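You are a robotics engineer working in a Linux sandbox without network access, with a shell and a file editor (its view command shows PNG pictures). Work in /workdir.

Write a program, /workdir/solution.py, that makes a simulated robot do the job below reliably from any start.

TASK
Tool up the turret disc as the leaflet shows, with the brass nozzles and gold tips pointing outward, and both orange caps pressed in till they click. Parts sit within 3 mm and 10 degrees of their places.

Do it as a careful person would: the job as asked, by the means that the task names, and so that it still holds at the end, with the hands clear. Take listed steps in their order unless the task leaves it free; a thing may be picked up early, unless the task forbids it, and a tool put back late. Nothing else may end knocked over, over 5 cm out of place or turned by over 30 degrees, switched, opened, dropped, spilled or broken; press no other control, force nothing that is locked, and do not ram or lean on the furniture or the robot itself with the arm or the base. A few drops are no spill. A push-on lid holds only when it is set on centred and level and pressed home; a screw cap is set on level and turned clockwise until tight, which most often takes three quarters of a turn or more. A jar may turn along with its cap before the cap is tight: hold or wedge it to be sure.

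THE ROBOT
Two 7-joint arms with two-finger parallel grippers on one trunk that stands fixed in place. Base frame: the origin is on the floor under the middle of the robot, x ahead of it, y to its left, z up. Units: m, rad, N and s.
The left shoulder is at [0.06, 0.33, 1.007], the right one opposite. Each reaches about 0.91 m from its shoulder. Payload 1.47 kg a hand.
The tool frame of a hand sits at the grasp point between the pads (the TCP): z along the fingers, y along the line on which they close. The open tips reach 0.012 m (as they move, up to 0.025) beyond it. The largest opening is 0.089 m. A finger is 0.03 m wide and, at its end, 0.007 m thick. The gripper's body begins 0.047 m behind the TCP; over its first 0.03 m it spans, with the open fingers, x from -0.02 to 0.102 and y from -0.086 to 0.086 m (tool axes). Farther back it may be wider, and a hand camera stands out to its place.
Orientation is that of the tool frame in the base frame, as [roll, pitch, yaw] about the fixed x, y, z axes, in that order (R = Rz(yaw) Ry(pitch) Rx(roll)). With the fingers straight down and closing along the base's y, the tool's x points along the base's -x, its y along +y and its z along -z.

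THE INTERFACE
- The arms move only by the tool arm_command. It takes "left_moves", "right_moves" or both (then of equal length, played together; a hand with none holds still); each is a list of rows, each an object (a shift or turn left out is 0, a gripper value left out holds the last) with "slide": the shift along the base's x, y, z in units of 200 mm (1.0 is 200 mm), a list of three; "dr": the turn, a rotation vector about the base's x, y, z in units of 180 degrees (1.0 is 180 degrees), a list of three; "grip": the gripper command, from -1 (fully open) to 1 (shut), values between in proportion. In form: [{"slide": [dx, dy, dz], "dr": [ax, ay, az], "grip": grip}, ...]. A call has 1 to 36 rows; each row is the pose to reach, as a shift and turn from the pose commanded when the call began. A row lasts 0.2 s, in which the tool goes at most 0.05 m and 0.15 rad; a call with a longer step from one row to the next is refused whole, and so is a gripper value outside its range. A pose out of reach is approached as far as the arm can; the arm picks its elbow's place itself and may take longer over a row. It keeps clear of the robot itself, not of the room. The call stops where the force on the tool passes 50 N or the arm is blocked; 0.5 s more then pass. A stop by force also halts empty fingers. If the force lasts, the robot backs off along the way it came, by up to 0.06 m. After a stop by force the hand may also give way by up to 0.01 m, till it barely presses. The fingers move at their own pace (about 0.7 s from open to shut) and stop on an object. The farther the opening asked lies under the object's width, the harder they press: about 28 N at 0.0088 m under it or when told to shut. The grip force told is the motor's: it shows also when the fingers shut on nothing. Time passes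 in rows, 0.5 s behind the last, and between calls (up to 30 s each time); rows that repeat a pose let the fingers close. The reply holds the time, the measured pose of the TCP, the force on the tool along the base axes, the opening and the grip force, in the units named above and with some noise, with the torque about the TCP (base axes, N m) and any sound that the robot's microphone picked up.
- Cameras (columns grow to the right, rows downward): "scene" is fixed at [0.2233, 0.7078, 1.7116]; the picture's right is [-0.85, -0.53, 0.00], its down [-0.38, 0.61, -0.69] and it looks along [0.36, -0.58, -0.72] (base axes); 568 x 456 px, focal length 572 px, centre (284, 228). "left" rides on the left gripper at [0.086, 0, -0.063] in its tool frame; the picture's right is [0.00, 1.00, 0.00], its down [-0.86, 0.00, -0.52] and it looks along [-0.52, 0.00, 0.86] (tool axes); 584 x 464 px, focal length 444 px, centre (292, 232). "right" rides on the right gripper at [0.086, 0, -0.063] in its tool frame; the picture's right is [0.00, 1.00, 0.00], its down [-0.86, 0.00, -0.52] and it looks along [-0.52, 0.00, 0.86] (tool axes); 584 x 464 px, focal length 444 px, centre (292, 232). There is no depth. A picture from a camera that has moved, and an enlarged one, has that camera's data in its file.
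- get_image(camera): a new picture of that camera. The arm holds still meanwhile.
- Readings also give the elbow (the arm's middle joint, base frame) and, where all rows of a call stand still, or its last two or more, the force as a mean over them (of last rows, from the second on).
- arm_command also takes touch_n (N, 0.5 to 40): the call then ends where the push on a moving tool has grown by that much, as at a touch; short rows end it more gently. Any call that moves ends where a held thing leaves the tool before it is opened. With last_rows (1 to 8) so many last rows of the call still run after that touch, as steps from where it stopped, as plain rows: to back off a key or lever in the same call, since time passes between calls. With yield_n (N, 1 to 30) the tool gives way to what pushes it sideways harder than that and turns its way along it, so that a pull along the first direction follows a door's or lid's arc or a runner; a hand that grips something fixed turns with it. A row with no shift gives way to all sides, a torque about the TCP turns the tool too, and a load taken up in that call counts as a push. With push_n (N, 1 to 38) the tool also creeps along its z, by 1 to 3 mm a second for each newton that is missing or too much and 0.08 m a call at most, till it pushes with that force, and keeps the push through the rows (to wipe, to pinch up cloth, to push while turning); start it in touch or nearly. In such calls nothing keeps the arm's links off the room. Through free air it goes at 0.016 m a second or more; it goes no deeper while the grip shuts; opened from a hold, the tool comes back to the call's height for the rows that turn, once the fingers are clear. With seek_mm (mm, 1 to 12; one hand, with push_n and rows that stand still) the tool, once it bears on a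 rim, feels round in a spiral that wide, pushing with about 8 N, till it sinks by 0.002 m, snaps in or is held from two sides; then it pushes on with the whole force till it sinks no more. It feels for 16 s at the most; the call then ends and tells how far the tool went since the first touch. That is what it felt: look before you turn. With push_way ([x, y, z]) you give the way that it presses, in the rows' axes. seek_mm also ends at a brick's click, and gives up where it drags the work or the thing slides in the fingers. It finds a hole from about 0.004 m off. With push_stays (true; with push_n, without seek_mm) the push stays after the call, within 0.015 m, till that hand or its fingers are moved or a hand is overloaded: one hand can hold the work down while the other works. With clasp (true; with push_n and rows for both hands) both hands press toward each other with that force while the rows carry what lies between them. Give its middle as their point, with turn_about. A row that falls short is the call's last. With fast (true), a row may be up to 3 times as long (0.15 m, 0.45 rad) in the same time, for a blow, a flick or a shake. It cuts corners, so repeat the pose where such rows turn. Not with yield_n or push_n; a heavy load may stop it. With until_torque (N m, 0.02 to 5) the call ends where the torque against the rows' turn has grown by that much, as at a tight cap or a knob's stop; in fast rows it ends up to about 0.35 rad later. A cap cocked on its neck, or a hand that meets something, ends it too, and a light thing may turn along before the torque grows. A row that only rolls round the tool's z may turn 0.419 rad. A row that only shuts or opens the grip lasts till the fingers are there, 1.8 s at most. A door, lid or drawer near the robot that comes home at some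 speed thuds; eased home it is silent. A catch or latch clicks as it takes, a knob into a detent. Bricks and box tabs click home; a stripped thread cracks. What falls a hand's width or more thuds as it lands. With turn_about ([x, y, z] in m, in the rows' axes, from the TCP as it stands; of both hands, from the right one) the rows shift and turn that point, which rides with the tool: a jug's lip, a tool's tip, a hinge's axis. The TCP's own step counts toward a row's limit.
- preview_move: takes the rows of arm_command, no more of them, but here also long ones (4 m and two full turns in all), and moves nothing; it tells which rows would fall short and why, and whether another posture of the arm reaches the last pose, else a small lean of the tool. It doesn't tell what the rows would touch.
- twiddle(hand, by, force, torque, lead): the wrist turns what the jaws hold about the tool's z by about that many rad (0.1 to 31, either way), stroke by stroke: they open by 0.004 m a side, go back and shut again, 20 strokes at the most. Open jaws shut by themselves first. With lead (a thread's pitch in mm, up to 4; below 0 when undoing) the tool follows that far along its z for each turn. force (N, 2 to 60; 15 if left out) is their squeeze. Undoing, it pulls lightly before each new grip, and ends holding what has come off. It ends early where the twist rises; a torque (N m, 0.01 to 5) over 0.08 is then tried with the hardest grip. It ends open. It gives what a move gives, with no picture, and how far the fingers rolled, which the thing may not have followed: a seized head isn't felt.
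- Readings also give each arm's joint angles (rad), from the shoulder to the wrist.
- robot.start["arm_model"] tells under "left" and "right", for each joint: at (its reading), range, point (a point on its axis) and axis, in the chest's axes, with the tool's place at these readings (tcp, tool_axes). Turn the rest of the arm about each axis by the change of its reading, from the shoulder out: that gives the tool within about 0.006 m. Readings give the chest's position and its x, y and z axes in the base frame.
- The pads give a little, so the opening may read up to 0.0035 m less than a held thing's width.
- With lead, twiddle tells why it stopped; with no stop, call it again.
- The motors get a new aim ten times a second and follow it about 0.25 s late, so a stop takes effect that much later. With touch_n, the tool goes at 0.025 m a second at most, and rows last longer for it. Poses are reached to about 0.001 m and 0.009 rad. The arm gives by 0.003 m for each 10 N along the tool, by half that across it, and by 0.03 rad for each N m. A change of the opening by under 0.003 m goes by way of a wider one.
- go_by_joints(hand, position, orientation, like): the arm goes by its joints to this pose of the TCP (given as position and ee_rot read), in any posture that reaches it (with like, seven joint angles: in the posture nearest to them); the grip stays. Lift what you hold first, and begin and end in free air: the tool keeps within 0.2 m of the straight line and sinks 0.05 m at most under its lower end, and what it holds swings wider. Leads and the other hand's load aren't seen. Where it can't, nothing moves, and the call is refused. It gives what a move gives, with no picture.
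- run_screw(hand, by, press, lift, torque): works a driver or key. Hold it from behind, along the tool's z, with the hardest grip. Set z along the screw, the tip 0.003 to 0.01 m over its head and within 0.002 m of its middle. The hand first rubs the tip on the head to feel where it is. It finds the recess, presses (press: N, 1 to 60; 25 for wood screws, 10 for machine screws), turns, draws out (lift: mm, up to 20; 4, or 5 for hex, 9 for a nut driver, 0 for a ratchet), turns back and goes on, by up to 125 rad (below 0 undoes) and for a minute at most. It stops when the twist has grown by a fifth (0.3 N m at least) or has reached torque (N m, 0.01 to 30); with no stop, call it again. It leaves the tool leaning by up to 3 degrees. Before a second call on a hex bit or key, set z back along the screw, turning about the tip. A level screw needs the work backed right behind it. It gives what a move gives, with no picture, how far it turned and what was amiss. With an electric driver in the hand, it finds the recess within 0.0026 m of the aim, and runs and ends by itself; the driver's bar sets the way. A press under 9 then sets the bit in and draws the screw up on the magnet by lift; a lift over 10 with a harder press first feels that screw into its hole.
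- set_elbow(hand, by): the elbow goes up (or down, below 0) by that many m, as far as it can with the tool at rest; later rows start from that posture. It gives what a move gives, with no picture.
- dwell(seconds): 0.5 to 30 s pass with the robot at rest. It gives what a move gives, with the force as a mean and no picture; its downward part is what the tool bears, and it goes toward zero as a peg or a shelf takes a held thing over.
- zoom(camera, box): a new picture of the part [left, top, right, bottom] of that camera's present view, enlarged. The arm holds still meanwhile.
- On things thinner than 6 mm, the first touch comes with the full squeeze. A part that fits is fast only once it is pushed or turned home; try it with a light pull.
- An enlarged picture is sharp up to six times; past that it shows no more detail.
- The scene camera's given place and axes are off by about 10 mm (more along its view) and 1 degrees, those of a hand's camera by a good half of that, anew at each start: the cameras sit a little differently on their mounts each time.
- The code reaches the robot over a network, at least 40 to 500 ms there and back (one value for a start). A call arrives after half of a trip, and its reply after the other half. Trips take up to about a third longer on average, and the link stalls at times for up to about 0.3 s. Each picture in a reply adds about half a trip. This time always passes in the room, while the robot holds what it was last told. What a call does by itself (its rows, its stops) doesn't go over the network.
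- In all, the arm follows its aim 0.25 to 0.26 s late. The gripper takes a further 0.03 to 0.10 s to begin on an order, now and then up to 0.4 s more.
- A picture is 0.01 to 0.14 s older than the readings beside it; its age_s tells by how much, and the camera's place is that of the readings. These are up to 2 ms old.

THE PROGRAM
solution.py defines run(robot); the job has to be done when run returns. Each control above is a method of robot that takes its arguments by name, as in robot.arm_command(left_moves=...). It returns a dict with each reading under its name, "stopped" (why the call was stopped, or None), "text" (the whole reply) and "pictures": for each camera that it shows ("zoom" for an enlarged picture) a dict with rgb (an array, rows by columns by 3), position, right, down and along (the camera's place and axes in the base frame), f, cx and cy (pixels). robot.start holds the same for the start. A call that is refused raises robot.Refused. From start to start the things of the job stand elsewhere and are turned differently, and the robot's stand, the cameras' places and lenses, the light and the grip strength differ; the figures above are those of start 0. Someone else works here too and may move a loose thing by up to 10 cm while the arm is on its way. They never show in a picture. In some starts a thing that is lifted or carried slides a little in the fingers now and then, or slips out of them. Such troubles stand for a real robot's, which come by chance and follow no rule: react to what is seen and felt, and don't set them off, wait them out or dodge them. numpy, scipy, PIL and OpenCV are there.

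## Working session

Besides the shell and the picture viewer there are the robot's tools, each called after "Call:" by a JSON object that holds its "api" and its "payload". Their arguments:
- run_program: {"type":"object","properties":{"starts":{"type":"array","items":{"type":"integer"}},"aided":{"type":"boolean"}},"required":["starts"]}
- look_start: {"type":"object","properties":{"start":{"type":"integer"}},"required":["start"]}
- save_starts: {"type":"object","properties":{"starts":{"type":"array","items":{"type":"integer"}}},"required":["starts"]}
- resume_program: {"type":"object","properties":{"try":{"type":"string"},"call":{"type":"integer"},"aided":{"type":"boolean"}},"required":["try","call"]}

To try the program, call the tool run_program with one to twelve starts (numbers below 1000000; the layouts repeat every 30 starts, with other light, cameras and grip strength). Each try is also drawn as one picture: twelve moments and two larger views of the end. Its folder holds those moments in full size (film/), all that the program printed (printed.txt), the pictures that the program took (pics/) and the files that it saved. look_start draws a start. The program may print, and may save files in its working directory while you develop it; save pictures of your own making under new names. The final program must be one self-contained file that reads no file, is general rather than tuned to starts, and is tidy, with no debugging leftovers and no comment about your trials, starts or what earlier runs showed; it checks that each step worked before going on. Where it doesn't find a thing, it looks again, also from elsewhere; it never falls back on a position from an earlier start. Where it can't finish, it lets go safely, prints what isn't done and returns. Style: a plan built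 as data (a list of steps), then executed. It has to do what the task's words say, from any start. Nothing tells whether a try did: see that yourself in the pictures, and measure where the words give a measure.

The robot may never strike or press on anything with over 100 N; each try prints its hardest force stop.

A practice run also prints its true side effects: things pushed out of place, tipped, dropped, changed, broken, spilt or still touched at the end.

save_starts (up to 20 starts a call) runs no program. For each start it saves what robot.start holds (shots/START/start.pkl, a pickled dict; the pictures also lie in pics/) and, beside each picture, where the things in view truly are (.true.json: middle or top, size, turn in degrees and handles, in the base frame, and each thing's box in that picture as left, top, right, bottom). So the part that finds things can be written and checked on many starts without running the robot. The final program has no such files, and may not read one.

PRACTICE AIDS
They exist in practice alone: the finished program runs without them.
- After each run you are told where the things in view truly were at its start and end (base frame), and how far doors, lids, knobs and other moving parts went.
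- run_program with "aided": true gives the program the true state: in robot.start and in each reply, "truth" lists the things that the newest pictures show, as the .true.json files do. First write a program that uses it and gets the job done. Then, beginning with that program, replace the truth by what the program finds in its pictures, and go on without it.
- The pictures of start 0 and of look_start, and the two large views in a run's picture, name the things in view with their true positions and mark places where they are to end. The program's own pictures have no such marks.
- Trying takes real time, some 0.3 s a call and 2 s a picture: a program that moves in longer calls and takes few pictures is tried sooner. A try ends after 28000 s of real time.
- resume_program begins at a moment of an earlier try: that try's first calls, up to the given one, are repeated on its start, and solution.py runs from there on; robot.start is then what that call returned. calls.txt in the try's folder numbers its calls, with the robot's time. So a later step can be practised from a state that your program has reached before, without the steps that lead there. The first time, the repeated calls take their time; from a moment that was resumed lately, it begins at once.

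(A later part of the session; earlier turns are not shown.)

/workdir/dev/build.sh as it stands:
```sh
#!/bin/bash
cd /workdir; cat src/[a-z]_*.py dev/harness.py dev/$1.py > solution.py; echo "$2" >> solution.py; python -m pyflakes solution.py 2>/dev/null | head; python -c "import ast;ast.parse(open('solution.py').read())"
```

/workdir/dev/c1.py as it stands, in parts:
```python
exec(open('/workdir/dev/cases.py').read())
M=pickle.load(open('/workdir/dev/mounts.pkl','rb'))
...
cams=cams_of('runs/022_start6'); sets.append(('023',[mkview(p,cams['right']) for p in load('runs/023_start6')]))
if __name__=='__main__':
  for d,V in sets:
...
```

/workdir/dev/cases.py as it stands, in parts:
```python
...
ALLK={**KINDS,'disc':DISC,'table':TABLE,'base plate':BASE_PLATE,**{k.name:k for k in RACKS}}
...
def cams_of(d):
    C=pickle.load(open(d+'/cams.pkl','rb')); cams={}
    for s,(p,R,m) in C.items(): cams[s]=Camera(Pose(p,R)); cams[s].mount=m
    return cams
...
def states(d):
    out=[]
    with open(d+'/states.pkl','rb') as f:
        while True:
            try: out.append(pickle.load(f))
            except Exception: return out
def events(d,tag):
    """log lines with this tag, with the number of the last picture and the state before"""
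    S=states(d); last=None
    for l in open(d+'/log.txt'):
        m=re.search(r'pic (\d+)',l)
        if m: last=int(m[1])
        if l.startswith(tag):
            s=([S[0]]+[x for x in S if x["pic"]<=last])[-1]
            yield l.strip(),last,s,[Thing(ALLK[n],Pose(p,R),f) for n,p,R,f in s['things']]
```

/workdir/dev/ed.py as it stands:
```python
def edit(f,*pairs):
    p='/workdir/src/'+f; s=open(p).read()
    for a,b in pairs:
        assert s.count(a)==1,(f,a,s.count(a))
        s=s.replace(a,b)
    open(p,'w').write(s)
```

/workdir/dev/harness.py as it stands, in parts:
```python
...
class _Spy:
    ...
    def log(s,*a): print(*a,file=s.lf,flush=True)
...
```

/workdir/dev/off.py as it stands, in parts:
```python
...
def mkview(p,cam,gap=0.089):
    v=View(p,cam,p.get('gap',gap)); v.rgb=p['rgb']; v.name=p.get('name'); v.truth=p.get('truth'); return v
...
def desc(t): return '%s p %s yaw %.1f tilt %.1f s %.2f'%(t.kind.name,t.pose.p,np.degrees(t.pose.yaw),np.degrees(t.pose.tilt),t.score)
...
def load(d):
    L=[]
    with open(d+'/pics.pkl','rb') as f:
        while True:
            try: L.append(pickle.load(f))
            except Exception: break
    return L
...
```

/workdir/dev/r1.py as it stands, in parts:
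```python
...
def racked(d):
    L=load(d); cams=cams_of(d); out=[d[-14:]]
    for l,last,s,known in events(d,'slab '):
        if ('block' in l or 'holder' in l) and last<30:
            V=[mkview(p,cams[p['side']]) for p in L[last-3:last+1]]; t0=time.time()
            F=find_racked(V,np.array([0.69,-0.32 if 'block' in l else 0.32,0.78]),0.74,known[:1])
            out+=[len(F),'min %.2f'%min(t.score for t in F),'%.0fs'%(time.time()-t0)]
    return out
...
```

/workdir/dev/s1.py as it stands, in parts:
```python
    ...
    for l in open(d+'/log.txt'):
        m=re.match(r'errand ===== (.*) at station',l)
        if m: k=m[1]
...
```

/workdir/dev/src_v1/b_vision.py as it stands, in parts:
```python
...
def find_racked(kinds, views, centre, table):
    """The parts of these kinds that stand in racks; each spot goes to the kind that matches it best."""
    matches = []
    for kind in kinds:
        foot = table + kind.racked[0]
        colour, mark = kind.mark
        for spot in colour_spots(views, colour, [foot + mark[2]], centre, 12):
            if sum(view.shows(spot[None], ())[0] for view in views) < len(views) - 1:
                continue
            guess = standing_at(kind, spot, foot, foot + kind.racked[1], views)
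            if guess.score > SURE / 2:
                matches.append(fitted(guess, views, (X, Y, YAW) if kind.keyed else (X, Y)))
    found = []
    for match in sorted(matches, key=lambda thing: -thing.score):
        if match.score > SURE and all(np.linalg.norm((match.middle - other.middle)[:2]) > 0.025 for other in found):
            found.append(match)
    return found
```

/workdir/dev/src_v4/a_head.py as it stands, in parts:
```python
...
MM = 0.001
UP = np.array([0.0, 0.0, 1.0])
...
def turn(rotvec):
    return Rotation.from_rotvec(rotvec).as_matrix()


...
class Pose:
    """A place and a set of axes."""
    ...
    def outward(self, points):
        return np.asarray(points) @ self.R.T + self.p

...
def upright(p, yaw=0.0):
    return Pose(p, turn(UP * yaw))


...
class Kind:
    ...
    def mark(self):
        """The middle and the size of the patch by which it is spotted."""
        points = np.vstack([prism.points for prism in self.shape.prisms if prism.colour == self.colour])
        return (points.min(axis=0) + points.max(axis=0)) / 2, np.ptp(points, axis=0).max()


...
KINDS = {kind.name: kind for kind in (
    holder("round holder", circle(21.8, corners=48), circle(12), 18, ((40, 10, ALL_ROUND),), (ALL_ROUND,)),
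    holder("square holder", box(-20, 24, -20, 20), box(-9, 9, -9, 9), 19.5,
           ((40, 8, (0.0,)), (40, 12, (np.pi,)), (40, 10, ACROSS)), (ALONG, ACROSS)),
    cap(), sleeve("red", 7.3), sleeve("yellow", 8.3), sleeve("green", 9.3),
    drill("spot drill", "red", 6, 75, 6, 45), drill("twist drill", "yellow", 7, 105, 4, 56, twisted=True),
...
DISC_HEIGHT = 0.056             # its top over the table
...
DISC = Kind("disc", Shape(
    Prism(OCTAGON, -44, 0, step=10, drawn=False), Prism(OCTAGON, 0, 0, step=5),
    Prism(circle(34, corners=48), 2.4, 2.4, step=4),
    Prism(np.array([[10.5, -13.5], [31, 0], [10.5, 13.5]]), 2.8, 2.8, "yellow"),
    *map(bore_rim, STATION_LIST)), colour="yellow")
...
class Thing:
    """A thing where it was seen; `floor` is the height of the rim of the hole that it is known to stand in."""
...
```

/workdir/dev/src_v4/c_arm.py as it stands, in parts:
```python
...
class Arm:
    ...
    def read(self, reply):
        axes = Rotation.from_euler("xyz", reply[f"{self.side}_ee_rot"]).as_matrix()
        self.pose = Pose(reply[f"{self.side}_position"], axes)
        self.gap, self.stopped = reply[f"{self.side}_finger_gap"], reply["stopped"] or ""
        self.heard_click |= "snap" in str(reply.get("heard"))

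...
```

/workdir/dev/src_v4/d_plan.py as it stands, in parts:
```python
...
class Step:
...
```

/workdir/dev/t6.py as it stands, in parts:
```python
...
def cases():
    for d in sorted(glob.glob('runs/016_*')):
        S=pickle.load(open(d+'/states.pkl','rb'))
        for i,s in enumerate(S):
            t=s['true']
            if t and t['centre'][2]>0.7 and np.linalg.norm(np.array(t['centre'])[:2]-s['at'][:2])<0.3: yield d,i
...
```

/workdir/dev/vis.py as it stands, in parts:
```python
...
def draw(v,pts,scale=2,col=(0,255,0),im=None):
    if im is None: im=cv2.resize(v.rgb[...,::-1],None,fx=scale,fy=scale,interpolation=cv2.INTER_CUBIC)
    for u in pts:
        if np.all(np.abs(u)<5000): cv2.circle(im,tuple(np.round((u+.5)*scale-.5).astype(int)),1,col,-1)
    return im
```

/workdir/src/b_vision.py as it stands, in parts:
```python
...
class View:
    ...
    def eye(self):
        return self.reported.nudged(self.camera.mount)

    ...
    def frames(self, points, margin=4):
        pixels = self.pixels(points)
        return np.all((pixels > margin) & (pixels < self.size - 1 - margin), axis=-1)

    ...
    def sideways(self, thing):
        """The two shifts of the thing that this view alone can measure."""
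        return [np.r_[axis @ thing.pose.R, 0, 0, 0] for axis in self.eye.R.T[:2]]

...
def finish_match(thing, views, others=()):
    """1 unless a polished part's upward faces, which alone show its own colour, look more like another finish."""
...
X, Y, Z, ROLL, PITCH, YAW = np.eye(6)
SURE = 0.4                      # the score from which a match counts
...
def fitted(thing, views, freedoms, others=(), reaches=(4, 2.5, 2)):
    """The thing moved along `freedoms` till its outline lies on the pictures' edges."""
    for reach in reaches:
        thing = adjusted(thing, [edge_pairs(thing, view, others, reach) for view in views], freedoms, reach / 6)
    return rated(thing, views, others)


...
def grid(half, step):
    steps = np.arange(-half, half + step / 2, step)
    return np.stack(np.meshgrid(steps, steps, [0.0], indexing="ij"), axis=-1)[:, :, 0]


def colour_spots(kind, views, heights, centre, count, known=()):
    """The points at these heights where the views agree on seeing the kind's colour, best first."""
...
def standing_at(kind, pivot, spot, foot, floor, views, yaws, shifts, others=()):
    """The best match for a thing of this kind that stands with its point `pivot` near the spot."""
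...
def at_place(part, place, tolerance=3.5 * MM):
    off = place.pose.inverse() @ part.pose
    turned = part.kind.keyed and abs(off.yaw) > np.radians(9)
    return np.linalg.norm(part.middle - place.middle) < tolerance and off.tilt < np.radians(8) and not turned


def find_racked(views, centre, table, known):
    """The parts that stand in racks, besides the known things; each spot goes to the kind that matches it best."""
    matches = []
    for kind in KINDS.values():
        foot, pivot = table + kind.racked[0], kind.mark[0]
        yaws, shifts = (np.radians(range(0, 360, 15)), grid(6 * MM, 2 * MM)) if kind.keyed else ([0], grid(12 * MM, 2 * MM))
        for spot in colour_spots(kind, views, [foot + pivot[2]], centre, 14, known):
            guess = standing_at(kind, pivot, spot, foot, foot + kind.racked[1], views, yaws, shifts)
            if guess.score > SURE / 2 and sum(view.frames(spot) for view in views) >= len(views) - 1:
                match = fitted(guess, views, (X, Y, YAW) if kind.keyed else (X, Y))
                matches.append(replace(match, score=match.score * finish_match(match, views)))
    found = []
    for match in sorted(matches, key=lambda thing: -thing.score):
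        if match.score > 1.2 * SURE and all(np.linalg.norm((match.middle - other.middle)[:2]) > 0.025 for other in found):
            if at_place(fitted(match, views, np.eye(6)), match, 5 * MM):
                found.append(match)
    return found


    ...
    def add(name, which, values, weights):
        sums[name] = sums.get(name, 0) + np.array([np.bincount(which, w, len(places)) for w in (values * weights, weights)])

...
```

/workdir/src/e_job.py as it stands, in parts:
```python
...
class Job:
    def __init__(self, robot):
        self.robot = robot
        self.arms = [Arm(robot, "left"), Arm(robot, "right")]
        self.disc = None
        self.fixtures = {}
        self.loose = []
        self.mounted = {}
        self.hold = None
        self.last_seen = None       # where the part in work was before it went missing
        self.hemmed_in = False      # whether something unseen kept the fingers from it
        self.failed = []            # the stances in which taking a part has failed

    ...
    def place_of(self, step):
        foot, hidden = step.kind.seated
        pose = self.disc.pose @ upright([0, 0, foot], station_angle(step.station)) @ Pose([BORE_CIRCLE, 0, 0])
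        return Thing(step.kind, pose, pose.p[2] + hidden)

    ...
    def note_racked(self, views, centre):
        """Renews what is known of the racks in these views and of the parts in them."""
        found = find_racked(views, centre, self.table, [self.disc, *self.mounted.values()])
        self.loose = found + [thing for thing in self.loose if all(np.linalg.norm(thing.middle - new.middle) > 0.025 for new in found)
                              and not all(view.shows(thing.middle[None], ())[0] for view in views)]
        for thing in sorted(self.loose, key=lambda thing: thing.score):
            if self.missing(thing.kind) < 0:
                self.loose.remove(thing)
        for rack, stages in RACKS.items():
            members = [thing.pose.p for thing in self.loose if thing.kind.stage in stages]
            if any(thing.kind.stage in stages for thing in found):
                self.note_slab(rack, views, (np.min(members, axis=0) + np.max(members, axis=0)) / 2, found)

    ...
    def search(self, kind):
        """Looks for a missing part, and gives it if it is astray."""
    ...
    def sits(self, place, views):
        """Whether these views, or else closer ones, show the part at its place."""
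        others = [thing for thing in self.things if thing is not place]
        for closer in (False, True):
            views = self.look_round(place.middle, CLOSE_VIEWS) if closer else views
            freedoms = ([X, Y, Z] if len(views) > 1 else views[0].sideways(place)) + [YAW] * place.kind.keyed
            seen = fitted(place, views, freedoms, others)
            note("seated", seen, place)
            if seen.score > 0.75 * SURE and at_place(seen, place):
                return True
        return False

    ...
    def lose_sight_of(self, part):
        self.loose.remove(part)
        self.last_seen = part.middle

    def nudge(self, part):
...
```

```bash
cd /workdir; cat > dev/c3.py <<'EOF'
exec(open('/workdir/dev/cases.py').read())
def upside_down(thing):
    return replace(thing, pose=thing.pose @ Pose(2 * thing.kind.mark[0] * UP, turn([np.pi, 0, 0])))
def cands(views,centre,table,known):
    matches=[]
    for kind in KINDS.values():
        foot, pivot = table + kind.racked[0], kind.mark[0]
        yaws, shifts = (np.radians(range(0, 360, 15)), grid(6 * MM, 2 * MM)) if kind.keyed else ([0], grid(12 * MM, 2 * MM))
        for spot in colour_spots(kind, views, [foot + pivot[2]], centre, 14, known):
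            guess = standing_at(kind, pivot, spot, foot, foot + kind.racked[1], views, yaws, shifts)
            if guess.score > SURE / 2:
                match = fitted(guess, views, (X, Y, YAW) if kind.keyed else (X, Y))
                match=replace(match, score=match.score * finish_match(match, views))
                if match.score>0.25:
                    f=fitted(match, views, np.eye(6))
                    matches.append((match,sum(view.frames(spot) for view in views),at_place(f,match,5*MM),np.degrees(f.pose.tilt),0 if kind.keyed else fitted(upside_down(match),views,(X,Y,Z)).score))
    return matches
def job(d):
    L=load(d); cams=cams_of(d); S=states(d); out=[]; table=S[0]['things'][0][1][2]-DISC_HEIGHT
    lines=open(d+'/log.txt').read().split('\n'); last=None; done=set()
    for l in lines:
        m=re.search(r'pic (\d+)',l)
        if m: last=int(m[1])
        if l.startswith(('loose','slab')) and last not in done and last>14:
            done.add(last); V=[mkview(p,cams[p['side']]) for p in L[last-3:last+1]]
            s=([S[0]]+[x for x in S if x["pic"]<=last])[-1]; known=[Thing(ALLK[n],Pose(p,R),f) for n,p,R,f in s['things']]
            known=[t for t in known if t.kind is DISC or (t.kind.stage and np.linalg.norm(t.pose.p[:2]-[.66,0])<0.1)]
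            e=V[1].eye; c=e.p+e.R[:,2]*(0.78-e.p[2])/e.R[2,2]
            truth=[x for v in V for x in v.truth]
            for t,fr,ok,tilt,riv in cands(V,c,table,known):
                good=any(t.kind.name in x['name'] and np.linalg.norm(np.array(x['centre'])-t.middle)<0.009 for x in truth)
                near=min(np.linalg.norm((np.array(x['centre'])-t.middle)[:2]) for x in truth)
                out.append((d,last,t.kind.name,t.pose.p,t.score,fr,ok,tilt,riv,good,near))
    return out
if __name__=='__main__':
    with mp.Pool(2) as P: R=sum(P.map(job,sorted(glob.glob('runs/025_*')),1),[])
    pickle.dump(R,open('/tmp/R.pkl','wb'))
    for k in KINDS:
        g=[r for r in R if r[2]==k and r[9]]; b=[r for r in R if r[2]==k and not r[9] and r[6] and r[5]>=3]
        print(k,len(g),'true',np.sort([r[4] for r in g if r[5]>=3])[:4].round(2),'fr<3',sum(r[5]<3 for r in g),'notok',[(round(r[7]),r[0][-2:]) for r in g if not r[6]],'rival',np.sort([r[8]/r[4] for r in g])[-2:].round(2))
        print('      false',[(round(r[4],2),round(r[10]*1e3),round(r[8],2)) for r in sorted(b,key=lambda r:-r[4])[:5]],'far',[round(r[4],2) for r in b if r[10]>0.025][:8])
EOF
time OMP_NUM_THREADS=1 python dev/c3.py
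```

```text
round holder 40 true [0.59 0.67 0.68 0.7 ] fr<3 0 notok [] rival [0. 0.]
      false [(0.41, 2, 0), (0.41, 1, 0), (0.4, 2, 0), (0.4, 1, 0), (0.4, 0, 0)] far []
square holder 42 true [0.52 0.56 0.6  0.61] fr<3 0 notok [] rival [0. 0.]
      false [(0.39, 1, 0), (0.38, 0, 0), (0.38, 1, 0), (0.38, 1, 0), (0.37, 1, 0)] far []
cap 15 true [0.81 0.84 0.84 0.84] fr<3 0 notok [] rival [0.84 0.87]
      false [(0.86, 71, 0.72), (0.86, 72, 0.71), (0.86, 71, 0.71), (0.86, 70, 0.71), (0.85, 70, 0.7)] far [0.85, 0.86, 0.85, 0.86, 0.85, 0.86, 0.83, 0.85]
red sleeve 12 true [0.84 0.87 0.88 0.88] fr<3 0 notok [] rival [0.47 0.48]
      false [(0.41, 9, 0.25), (0.41, 70, 0.29), (0.39, 69, 0.27), (0.39, 4, 0.28), (0.38, 4, 0.29)] far [0.41, 0.33, 0.35, 0.32, 0.28, 0.37, 0.33, 0.34]
yellow sleeve 12 true [0.84 0.89 0.89 0.89] fr<3 0 notok [] rival [0.45 0.48]
      false [] far []
green sleeve 12 true [0.85 0.88 0.88 0.89] fr<3 0 notok [] rival [0.53 0.54]
      false [(0.52, 1, 0.79)] far []
spot drill 13 true [0.52 0.53 0.57 0.59] fr<3 0 notok [] rival [0.62 0.65]
      false [] far []
twist drill 15 true [0.49 0.6  0.61 0.63] fr<3 0 notok [] rival [0.34 0.36]
      false [] far []
reamer 15 true [0.49 0.51 0.55 0.57] fr<3 0 notok [] rival [0.87 0.94]
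      false [(0.25, 107, 0.25)] far [0.25]
roughing tool 16 true [0.57 0.59 0.61 0.65] fr<3 0 notok [] rival [0. 0.]
      false [] far []
finishing tool 15 true [0.48 0.52 0.53 0.54] fr<3 0 notok [] rival [0. 0.]
      false [] far []
chamfering tool 16 true [0.63 0.64 0.68 0.69] fr<3 0 notok [] rival [0. 0.]
      false [] far []
real	3m5.478s
user	5m51.294s
sys	0m1.368s
```

```bash
cd /workdir; cat > /tmp/a.py <<'EOF'
exec(open('/workdir/dev/cases.py').read())
ims=[]
for d in ('runs/025_start37','runs/025_start40'):
  L=load(d); cams=cams_of(d)
  for l,last,s,known in events(d,'stray ['):
    V=[mkview(p,cams[p['side']]) for p in L[last-3:last+1]]
    kind=KINDS['spot drill']; foot=0.74+kind.racked[0]; c=np.array([.7558,-.2453,.78])
    sp=colour_spots(kind,V,[foot+kind.mark[0][2]],c,14,[t for t in known if t.kind is DISC or abs(t.pose.p[1])<0.1 and t.kind.stage])
    print(sp)
    for spot in sp:
        g=standing_at(kind,kind.mark[0],spot,foot,foot+kind.racked[1],V,[0],grid(12*MM,2*MM)); m=fitted(g,V,(X,Y)); f=fitted(m,V,np.eye(6))
        print(desc(g),desc(m),desc(f),[v.frames(spot) for v in V])
    t=Thing(kind,upright([.755,-.245,foot]),foot+.024)
    ims.append(np.hstack([draw(v,[t],crop=280) for v in V]))
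cv2.imwrite('/tmp/v.png',np.vstack(ims))
EOF
OMP_NUM_THREADS=1 python /tmp/a.py
```

```text
[]
[[ 0.8538 -0.2013  0.798 ]
 [ 0.6658 -0.3933  0.798 ]
 [ 0.6758 -0.3773  0.798 ]]
spot drill p [ 0.8518 -0.2033  0.748 ] yaw 0.0 tilt 0.0 s 0.19 spot drill p [ 0.8518 -0.2035  0.748 ] yaw 0.0 tilt 0.0 s 0.12 spot drill p [ 0.8515 -0.2001  0.7453] yaw -0.5 tilt 3.5 s 0.14 [np.True_, np.True_, np.True_, np.True_]
spot drill p [ 0.6698 -0.3913  0.748 ] yaw 0.0 tilt 0.0 s 0.25 spot drill p [ 0.6715 -0.3915  0.748 ] yaw 0.0 tilt 0.0 s 0.09 spot drill p [ 0.6712 -0.39    0.7463] yaw 0.0 tilt 1.8 s 0.07 [np.True_, np.True_, np.True_, np.True_]
spot drill p [ 0.6698 -0.3893  0.748 ] yaw 0.0 tilt 0.0 s 0.16 spot drill p [ 0.6679 -0.3903  0.748 ] yaw 0.0 tilt 0.0 s 0.08 spot drill p [ 0.6684 -0.3877  0.7436] yaw 0.1 tilt 3.3 s 0.10 [np.True_, np.True_, np.True_, np.True_]
[]
[]
[]
[[ 0.8498 -0.1913  0.798 ]]
spot drill p [ 0.8498 -0.1933  0.748 ] yaw 0.0 tilt 0.0 s 0.42 spot drill p [ 0.8502 -0.1928  0.748 ] yaw 0.0 tilt 0.0 s 0.11 spot drill p [ 0.8473 -0.2067  0.7507] yaw -1.2 tilt 15.3 s 0.14 [np.False_, np.True_, np.True_, np.True_]
```

View /tmp/v.png

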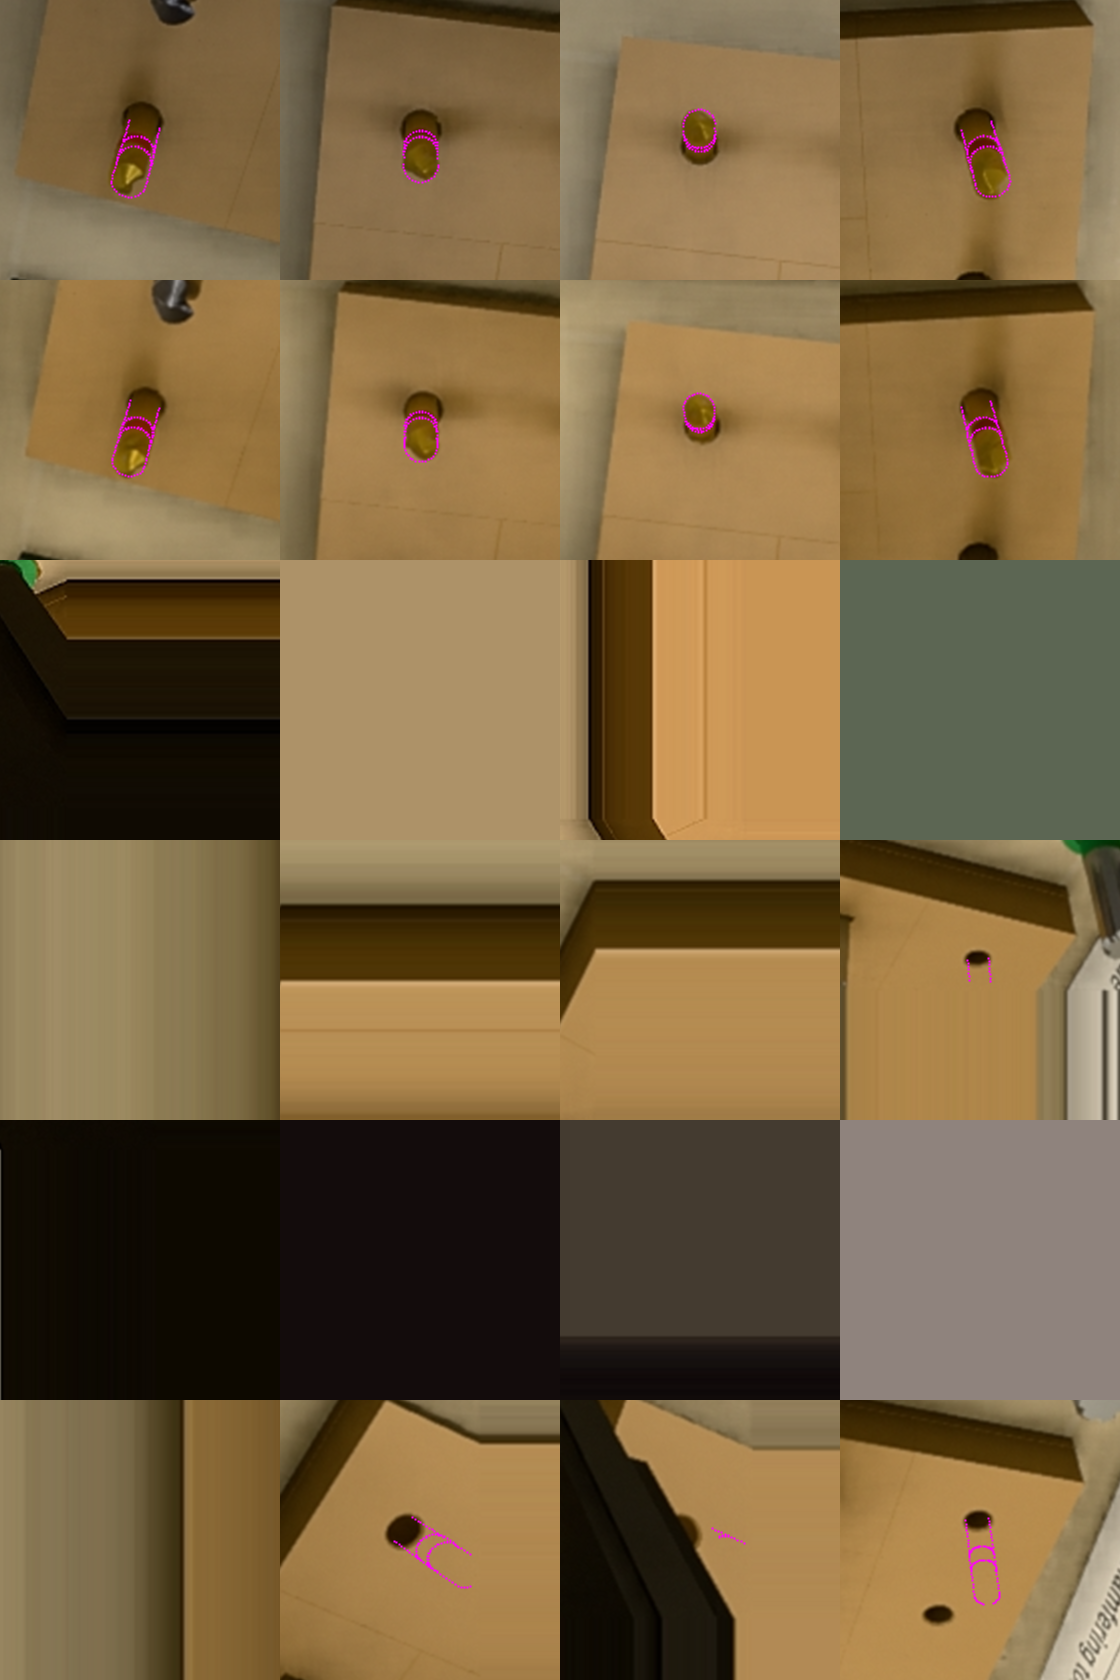

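```bash
cd /workdir; for s in 30 31 32 33 34 35 36 37 38 39 40 41; do echo -n "$s: "; awk '/^errand/{exit} /^loose/{n++} /pic/{if(n)printf "%d ",n; n=0} END{print n}' runs/025_start$s/log.txt; done; awk '/^errand/{exit} /^loose|^slab/' runs/025_start34/log.txt | head -12;  awk '/^EXC/{f=1} f&&/^loose|^slab|^stray/' runs/025_start40/log.txt | cut -c1-150
```

```text
30: 9 17
31: 9 17
32: 9 17
33: 9 17
34: 9 17
35: 9 17
36: 9 17
37: 9 17
38: 9 17
39: 9 17
40: 9 17
41: 9 17
slab base plate p [0.659  0.0016 0.7395] yaw 90.2 tilt 0.0 s 0.44 
slab tool block p [ 0.6695 -0.3202  0.7395] yaw -0.2 tilt 0.0 s 0.73 
loose yellow sleeve p [ 0.5841 -0.3949  0.7495] yaw 0.0 tilt 0.0 s 0.92 TRUE [ 0.9 -0.1  0.5] -90.0 0 (0 0)
loose green sleeve p [ 0.5845 -0.2447  0.7495] yaw 0.0 tilt 0.0 s 0.91 TRUE [ 0.5 -0.3  0.5] -90.0 0 (0 0)
loose red sleeve p [ 0.5843 -0.3198  0.7495] yaw 0.0 tilt 0.0 s 0.91 TRUE [ 0.7 -0.2  0.5] -90.0 0 (0 0)
loose chamfering tool p [ 0.6694 -0.3201  0.7475] yaw -179.7 tilt 0.0 s 0.76 TRUE [0.1 0.1 0.2] -180.0 0 (-180 0)
loose roughing tool p [ 0.6691 -0.3952  0.7475] yaw -179.4 tilt 0.0 s 0.72 TRUE [0.4 0.3 0.2] -180.0 0 (-179 0)
loose twist drill p [ 0.7545 -0.3205  0.7475] yaw 0.0 tilt 0.0 s 0.71 TRUE [ 0.5  0.5 -0. ] -90.0 0 (0 0)
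loose spot drill p [ 0.7548 -0.2454  0.7475] yaw 0.0 tilt 0.0 s 0.68 TRUE [ 0.1  0.4 -0. ] -90.0 0 (0 0)
loose reamer p [ 0.7542 -0.3955  0.7475] yaw 0.0 tilt 0.0 s 0.63 TRUE [0.8 0.5 0.5] -90.0 0 (0 0)
loose finishing tool p [ 0.6697 -0.2451  0.7475] yaw 179.3 tilt 0.0 s 0.59 TRUE [-0.2  0.1  0.2] -180.0 0 (179 0)
slab holder tray p [0.64   0.3206 0.7395] yaw -0.1 tilt 0.0 s 0.85 
slab tool block p [ 0.6883 -0.335   0.74  ] yaw 89.7 tilt 0.0 s 0.37 
loose chamfering tool p [ 0.6699 -0.3203  0.748 ] yaw 179.4 tilt 0.0 s 0.70 TRUE [-0.4  0.2 -0.2] 180.0 0 (179 0)
loose roughing tool p [ 0.6697 -0.3953  0.748 ] yaw 177.8 tilt 0.0 s 0.65 TRUE [-0.2  0.1 -0.2] 180.0 0 (178 0)
loose reamer p [ 0.7542 -0.3961  0.748 ] yaw 0.0 tilt 0.0 s 0.65 TRUE [0.8 1.1 0. ] -90.0 0 (0 0)
loose twist drill p [ 0.7552 -0.3207  0.748 ] yaw 0.0 tilt 0.0 s 0.65 TRUE [-0.2  0.7 -0.5] -90.0 0 (0 0)
stray [ 755.4 -244.6  780. ] spot drill p [ 0.7573 -0.2453  0.748 ] yaw -77.1 tilt 1.7 s 0.63 TRUE [-1.2  0.2 -0.5] -93.0 0 (-77 2)
stray close spot drill p [ 0.7537 -0.2451  0.7478] yaw 77.8 tilt 1.2 s 0.51 TRUE [ 0.5  0.1 -0.3] -93.0 0 (78 1)
loose chamfering tool p [ 0.6699 -0.3203  0.748 ] yaw 179.4 tilt 0.0 s 0.70 TRUE [-0.4  0.2 -0.2] 180.0 0 (179 0)
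stray [620.5  67.8 780. ] finishing tool p [0.4732 0.1421 0.7395] yaw -84.3 tilt 29.0 s 0.02 TRUE [ 180.4 -399.8   10.7] 180.0 0 (-84 29)
stray [620.5  -0.9 780. ] finishing tool p [ 0.6461 -0.2107  0.758 ] yaw -136.0 tilt 67.0 s 0.11 TRUE [ 54.4 -50.1  19.1] 180.0 0 (-136 67)
stray [620.5 199.1 780. ] finishing tool p [0.4669 0.2412 0.7259] yaw -72.4 tilt 45.8 s 0.08 TRUE [ 182.5 -509.2   30.7] 180.0 0 (-72 46)
stray [810.5  -0.9 780. ] finishing tool p [ 0.7408 -0.1643  0.8072] yaw 146.4 tilt 122.0 s 0.29 TRUE [-43.7 -63.2   1.9] 180.0 0 (146 122)
stray close finishing tool p [ 0.6705 -0.2452  0.7487] yaw 179.7 tilt 0.0 s 0.57 TRUE [-1.   0.2 -0.9] 180.0 0 (180 0)
```

```bash
cd /workdir; cat > /tmp/p.py <<'EOF'
exec(open('/workdir/dev/ed.py').read())
edit('b_vision.py',
('''def find_racked(views, centre, table, known):
    """The parts that stand in racks, besides the known things; each spot goes to the kind that matches it best."""
''','''def right_way_up(part, views, others=()):
    """Whether the part would match hardly better if it were turned end for end about its coloured patch."""
    turned = replace(part, pose=part.pose @ Pose(2 * part.kind.mark[0] * UP, turn([np.pi, 0, 0])))
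    return fitted(turned, views, (X, Y, Z), others).score < 1.1 * part.score


def find_racked(views, centre, table, known, earlier):
    """The parts that stand in racks, where they were `earlier` or elsewhere; each spot goes to the kind that matches it best."""
'''),
('''        for spot in colour_spots(kind, views, [foot + pivot[2]], centre, 14, known):
            guess = standing_at(kind, pivot, spot, foot, foot + kind.racked[1], views, yaws, shifts)
            if guess.score > SURE / 2 and sum(view.frames(spot) for view in views) >= len(views) - 1:
''','''        spots = [*colour_spots(kind, views, [foot + pivot[2]], centre, 14, known),
                 *(part.pose.outward(pivot) for part in earlier if part.kind is kind)]
        for spot in (spot for spot in spots if sum(view.frames(spot) for view in views) >= len(views) - 1):
            guess = standing_at(kind, pivot, spot, foot, foot + kind.racked[1], views, yaws, shifts)
            if guess.score > SURE / 2:
'''),
('''match.score > 1.2 * SURE and''','''match.score > SURE and'''),
('''match, 5 * MM):''','''match, 5 * MM) and right_way_up(match, views):'''))
edit('e_job.py',
('''[self.disc, *self.mounted.values()])
        self.loose = found''','''[self.disc, *self.mounted.values()], self.loose + self.taken[-1:])
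        self.loose = found'''),
('''        self.loose = []
''','''        self.loose = []
        self.taken = []             # the parts as they stood before they were taken
'''),
('''        self.loose.remove(part)
        self.last_seen''','''        self.loose.remove(part)
        self.taken.append(part)
        self.last_seen'''),
('''and at_place(seen, place):''','''and at_place(seen, place) and right_way_up(seen, views, others):'''))
EOF
python /tmp/p.py; cat > dev/c4.py <<'EOF'
exec(open('/workdir/dev/cases.py').read())
def job(d):
    L=load(d); cams=cams_of(d); out=[]
    for l,last,s,known in events(d,'seated'):
        name,st=s['step'].split(' at station '); 
        if name=='chamfering tool' : continue
        j=Job.__new__(Job); j.disc=known[0]; place=j.place_of(Step(KINDS[name],int(st)))
        V=[mkview(L[last],cams[L[last]['side']])]
        seen=fitted(place,V,V[0].sideways(place)+[YAW]*place.kind.keyed,known)
        turned = replace(seen, pose=seen.pose @ Pose(2 * seen.kind.mark[0] * UP, turn([np.pi, 0, 0])))
        out.append((name,fitted(turned,V,(X,Y,Z),known).score/seen.score,d[-2:]))
    return out
if __name__=='__main__':
    with mp.Pool(2) as P: R=sum(P.map(job,sorted(glob.glob('runs/025_*')),1),[])
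    for k in KINDS: print(k,[(round(r[1],2),r[2]) for r in sorted([r for r in R if r[0]==k],key=lambda r:-r[1])[:4]])
EOF
time OMP_NUM_THREADS=1 python dev/c4.py
```

```text
round holder [(0.19, '30'), (0.18, '30'), (0.17, '34'), (0.17, '35')]
square holder [(0.23, '33'), (0.22, '38'), (0.22, '35'), (0.18, '32')]
cap [(0.92, '34'), (0.82, '40'), (0.8, '35'), (0.8, '40')]
red sleeve [(0.55, '31'), (0.53, '33'), (0.51, '41'), (0.5, '37')]
yellow sleeve [(0.63, '41'), (0.63, '39'), (0.62, '40'), (0.62, '31')]
green sleeve [(2.16, '39'), (1.91, '39'), (0.59, '37'), (0.57, '31')]
spot drill [(0.73, '39'), (0.68, '39'), (0.65, '31'), (0.62, '37')]
twist drill [(1.01, '41'), (0.99, '36'), (0.97, '37'), (0.94, '34')]
reamer [(1.02, '37'), (0.97, '39'), (0.96, '31'), (0.94, '41')]
roughing tool [(0.33, '37'), (0.26, '33'), (0.21, '41'), (0.2, '34')]
finishing tool [(0.39, '33'), (0.34, '37'), (0.34, '39'), (0.33, '32')]
chamfering tool []
real	0m14.226s
user	0m26.275s
sys	0m0.814s
```

```bash
cd /workdir; cat > /tmp/p.py <<'EOF'
exec(open('/workdir/dev/ed.py').read())
edit('b_vision.py',
('''    """Whether the part would match hardly better if it were turned end for end about its coloured patch."""
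''','''    """Whether the part would match no better if turned end for end about its coloured patch; a drill's outline can't tell."""
'''),
('''    return fitted(turned, views, (X, Y, Z), others).score < 1.1 * part.score''',
'''    return part.kind.stage == "drill" or fitted(turned, views, (X, Y, Z), others).score < 1.05 * part.score'''))
EOF
python /tmp/p.py; rm -rf runs/025_*/pics; for s in 30 31 32 33 35 36 41; do rm runs/025_start$s/pics.pkl; done; dev/build.sh e16 "LIMIT=14"
```

```text
(no output)
```

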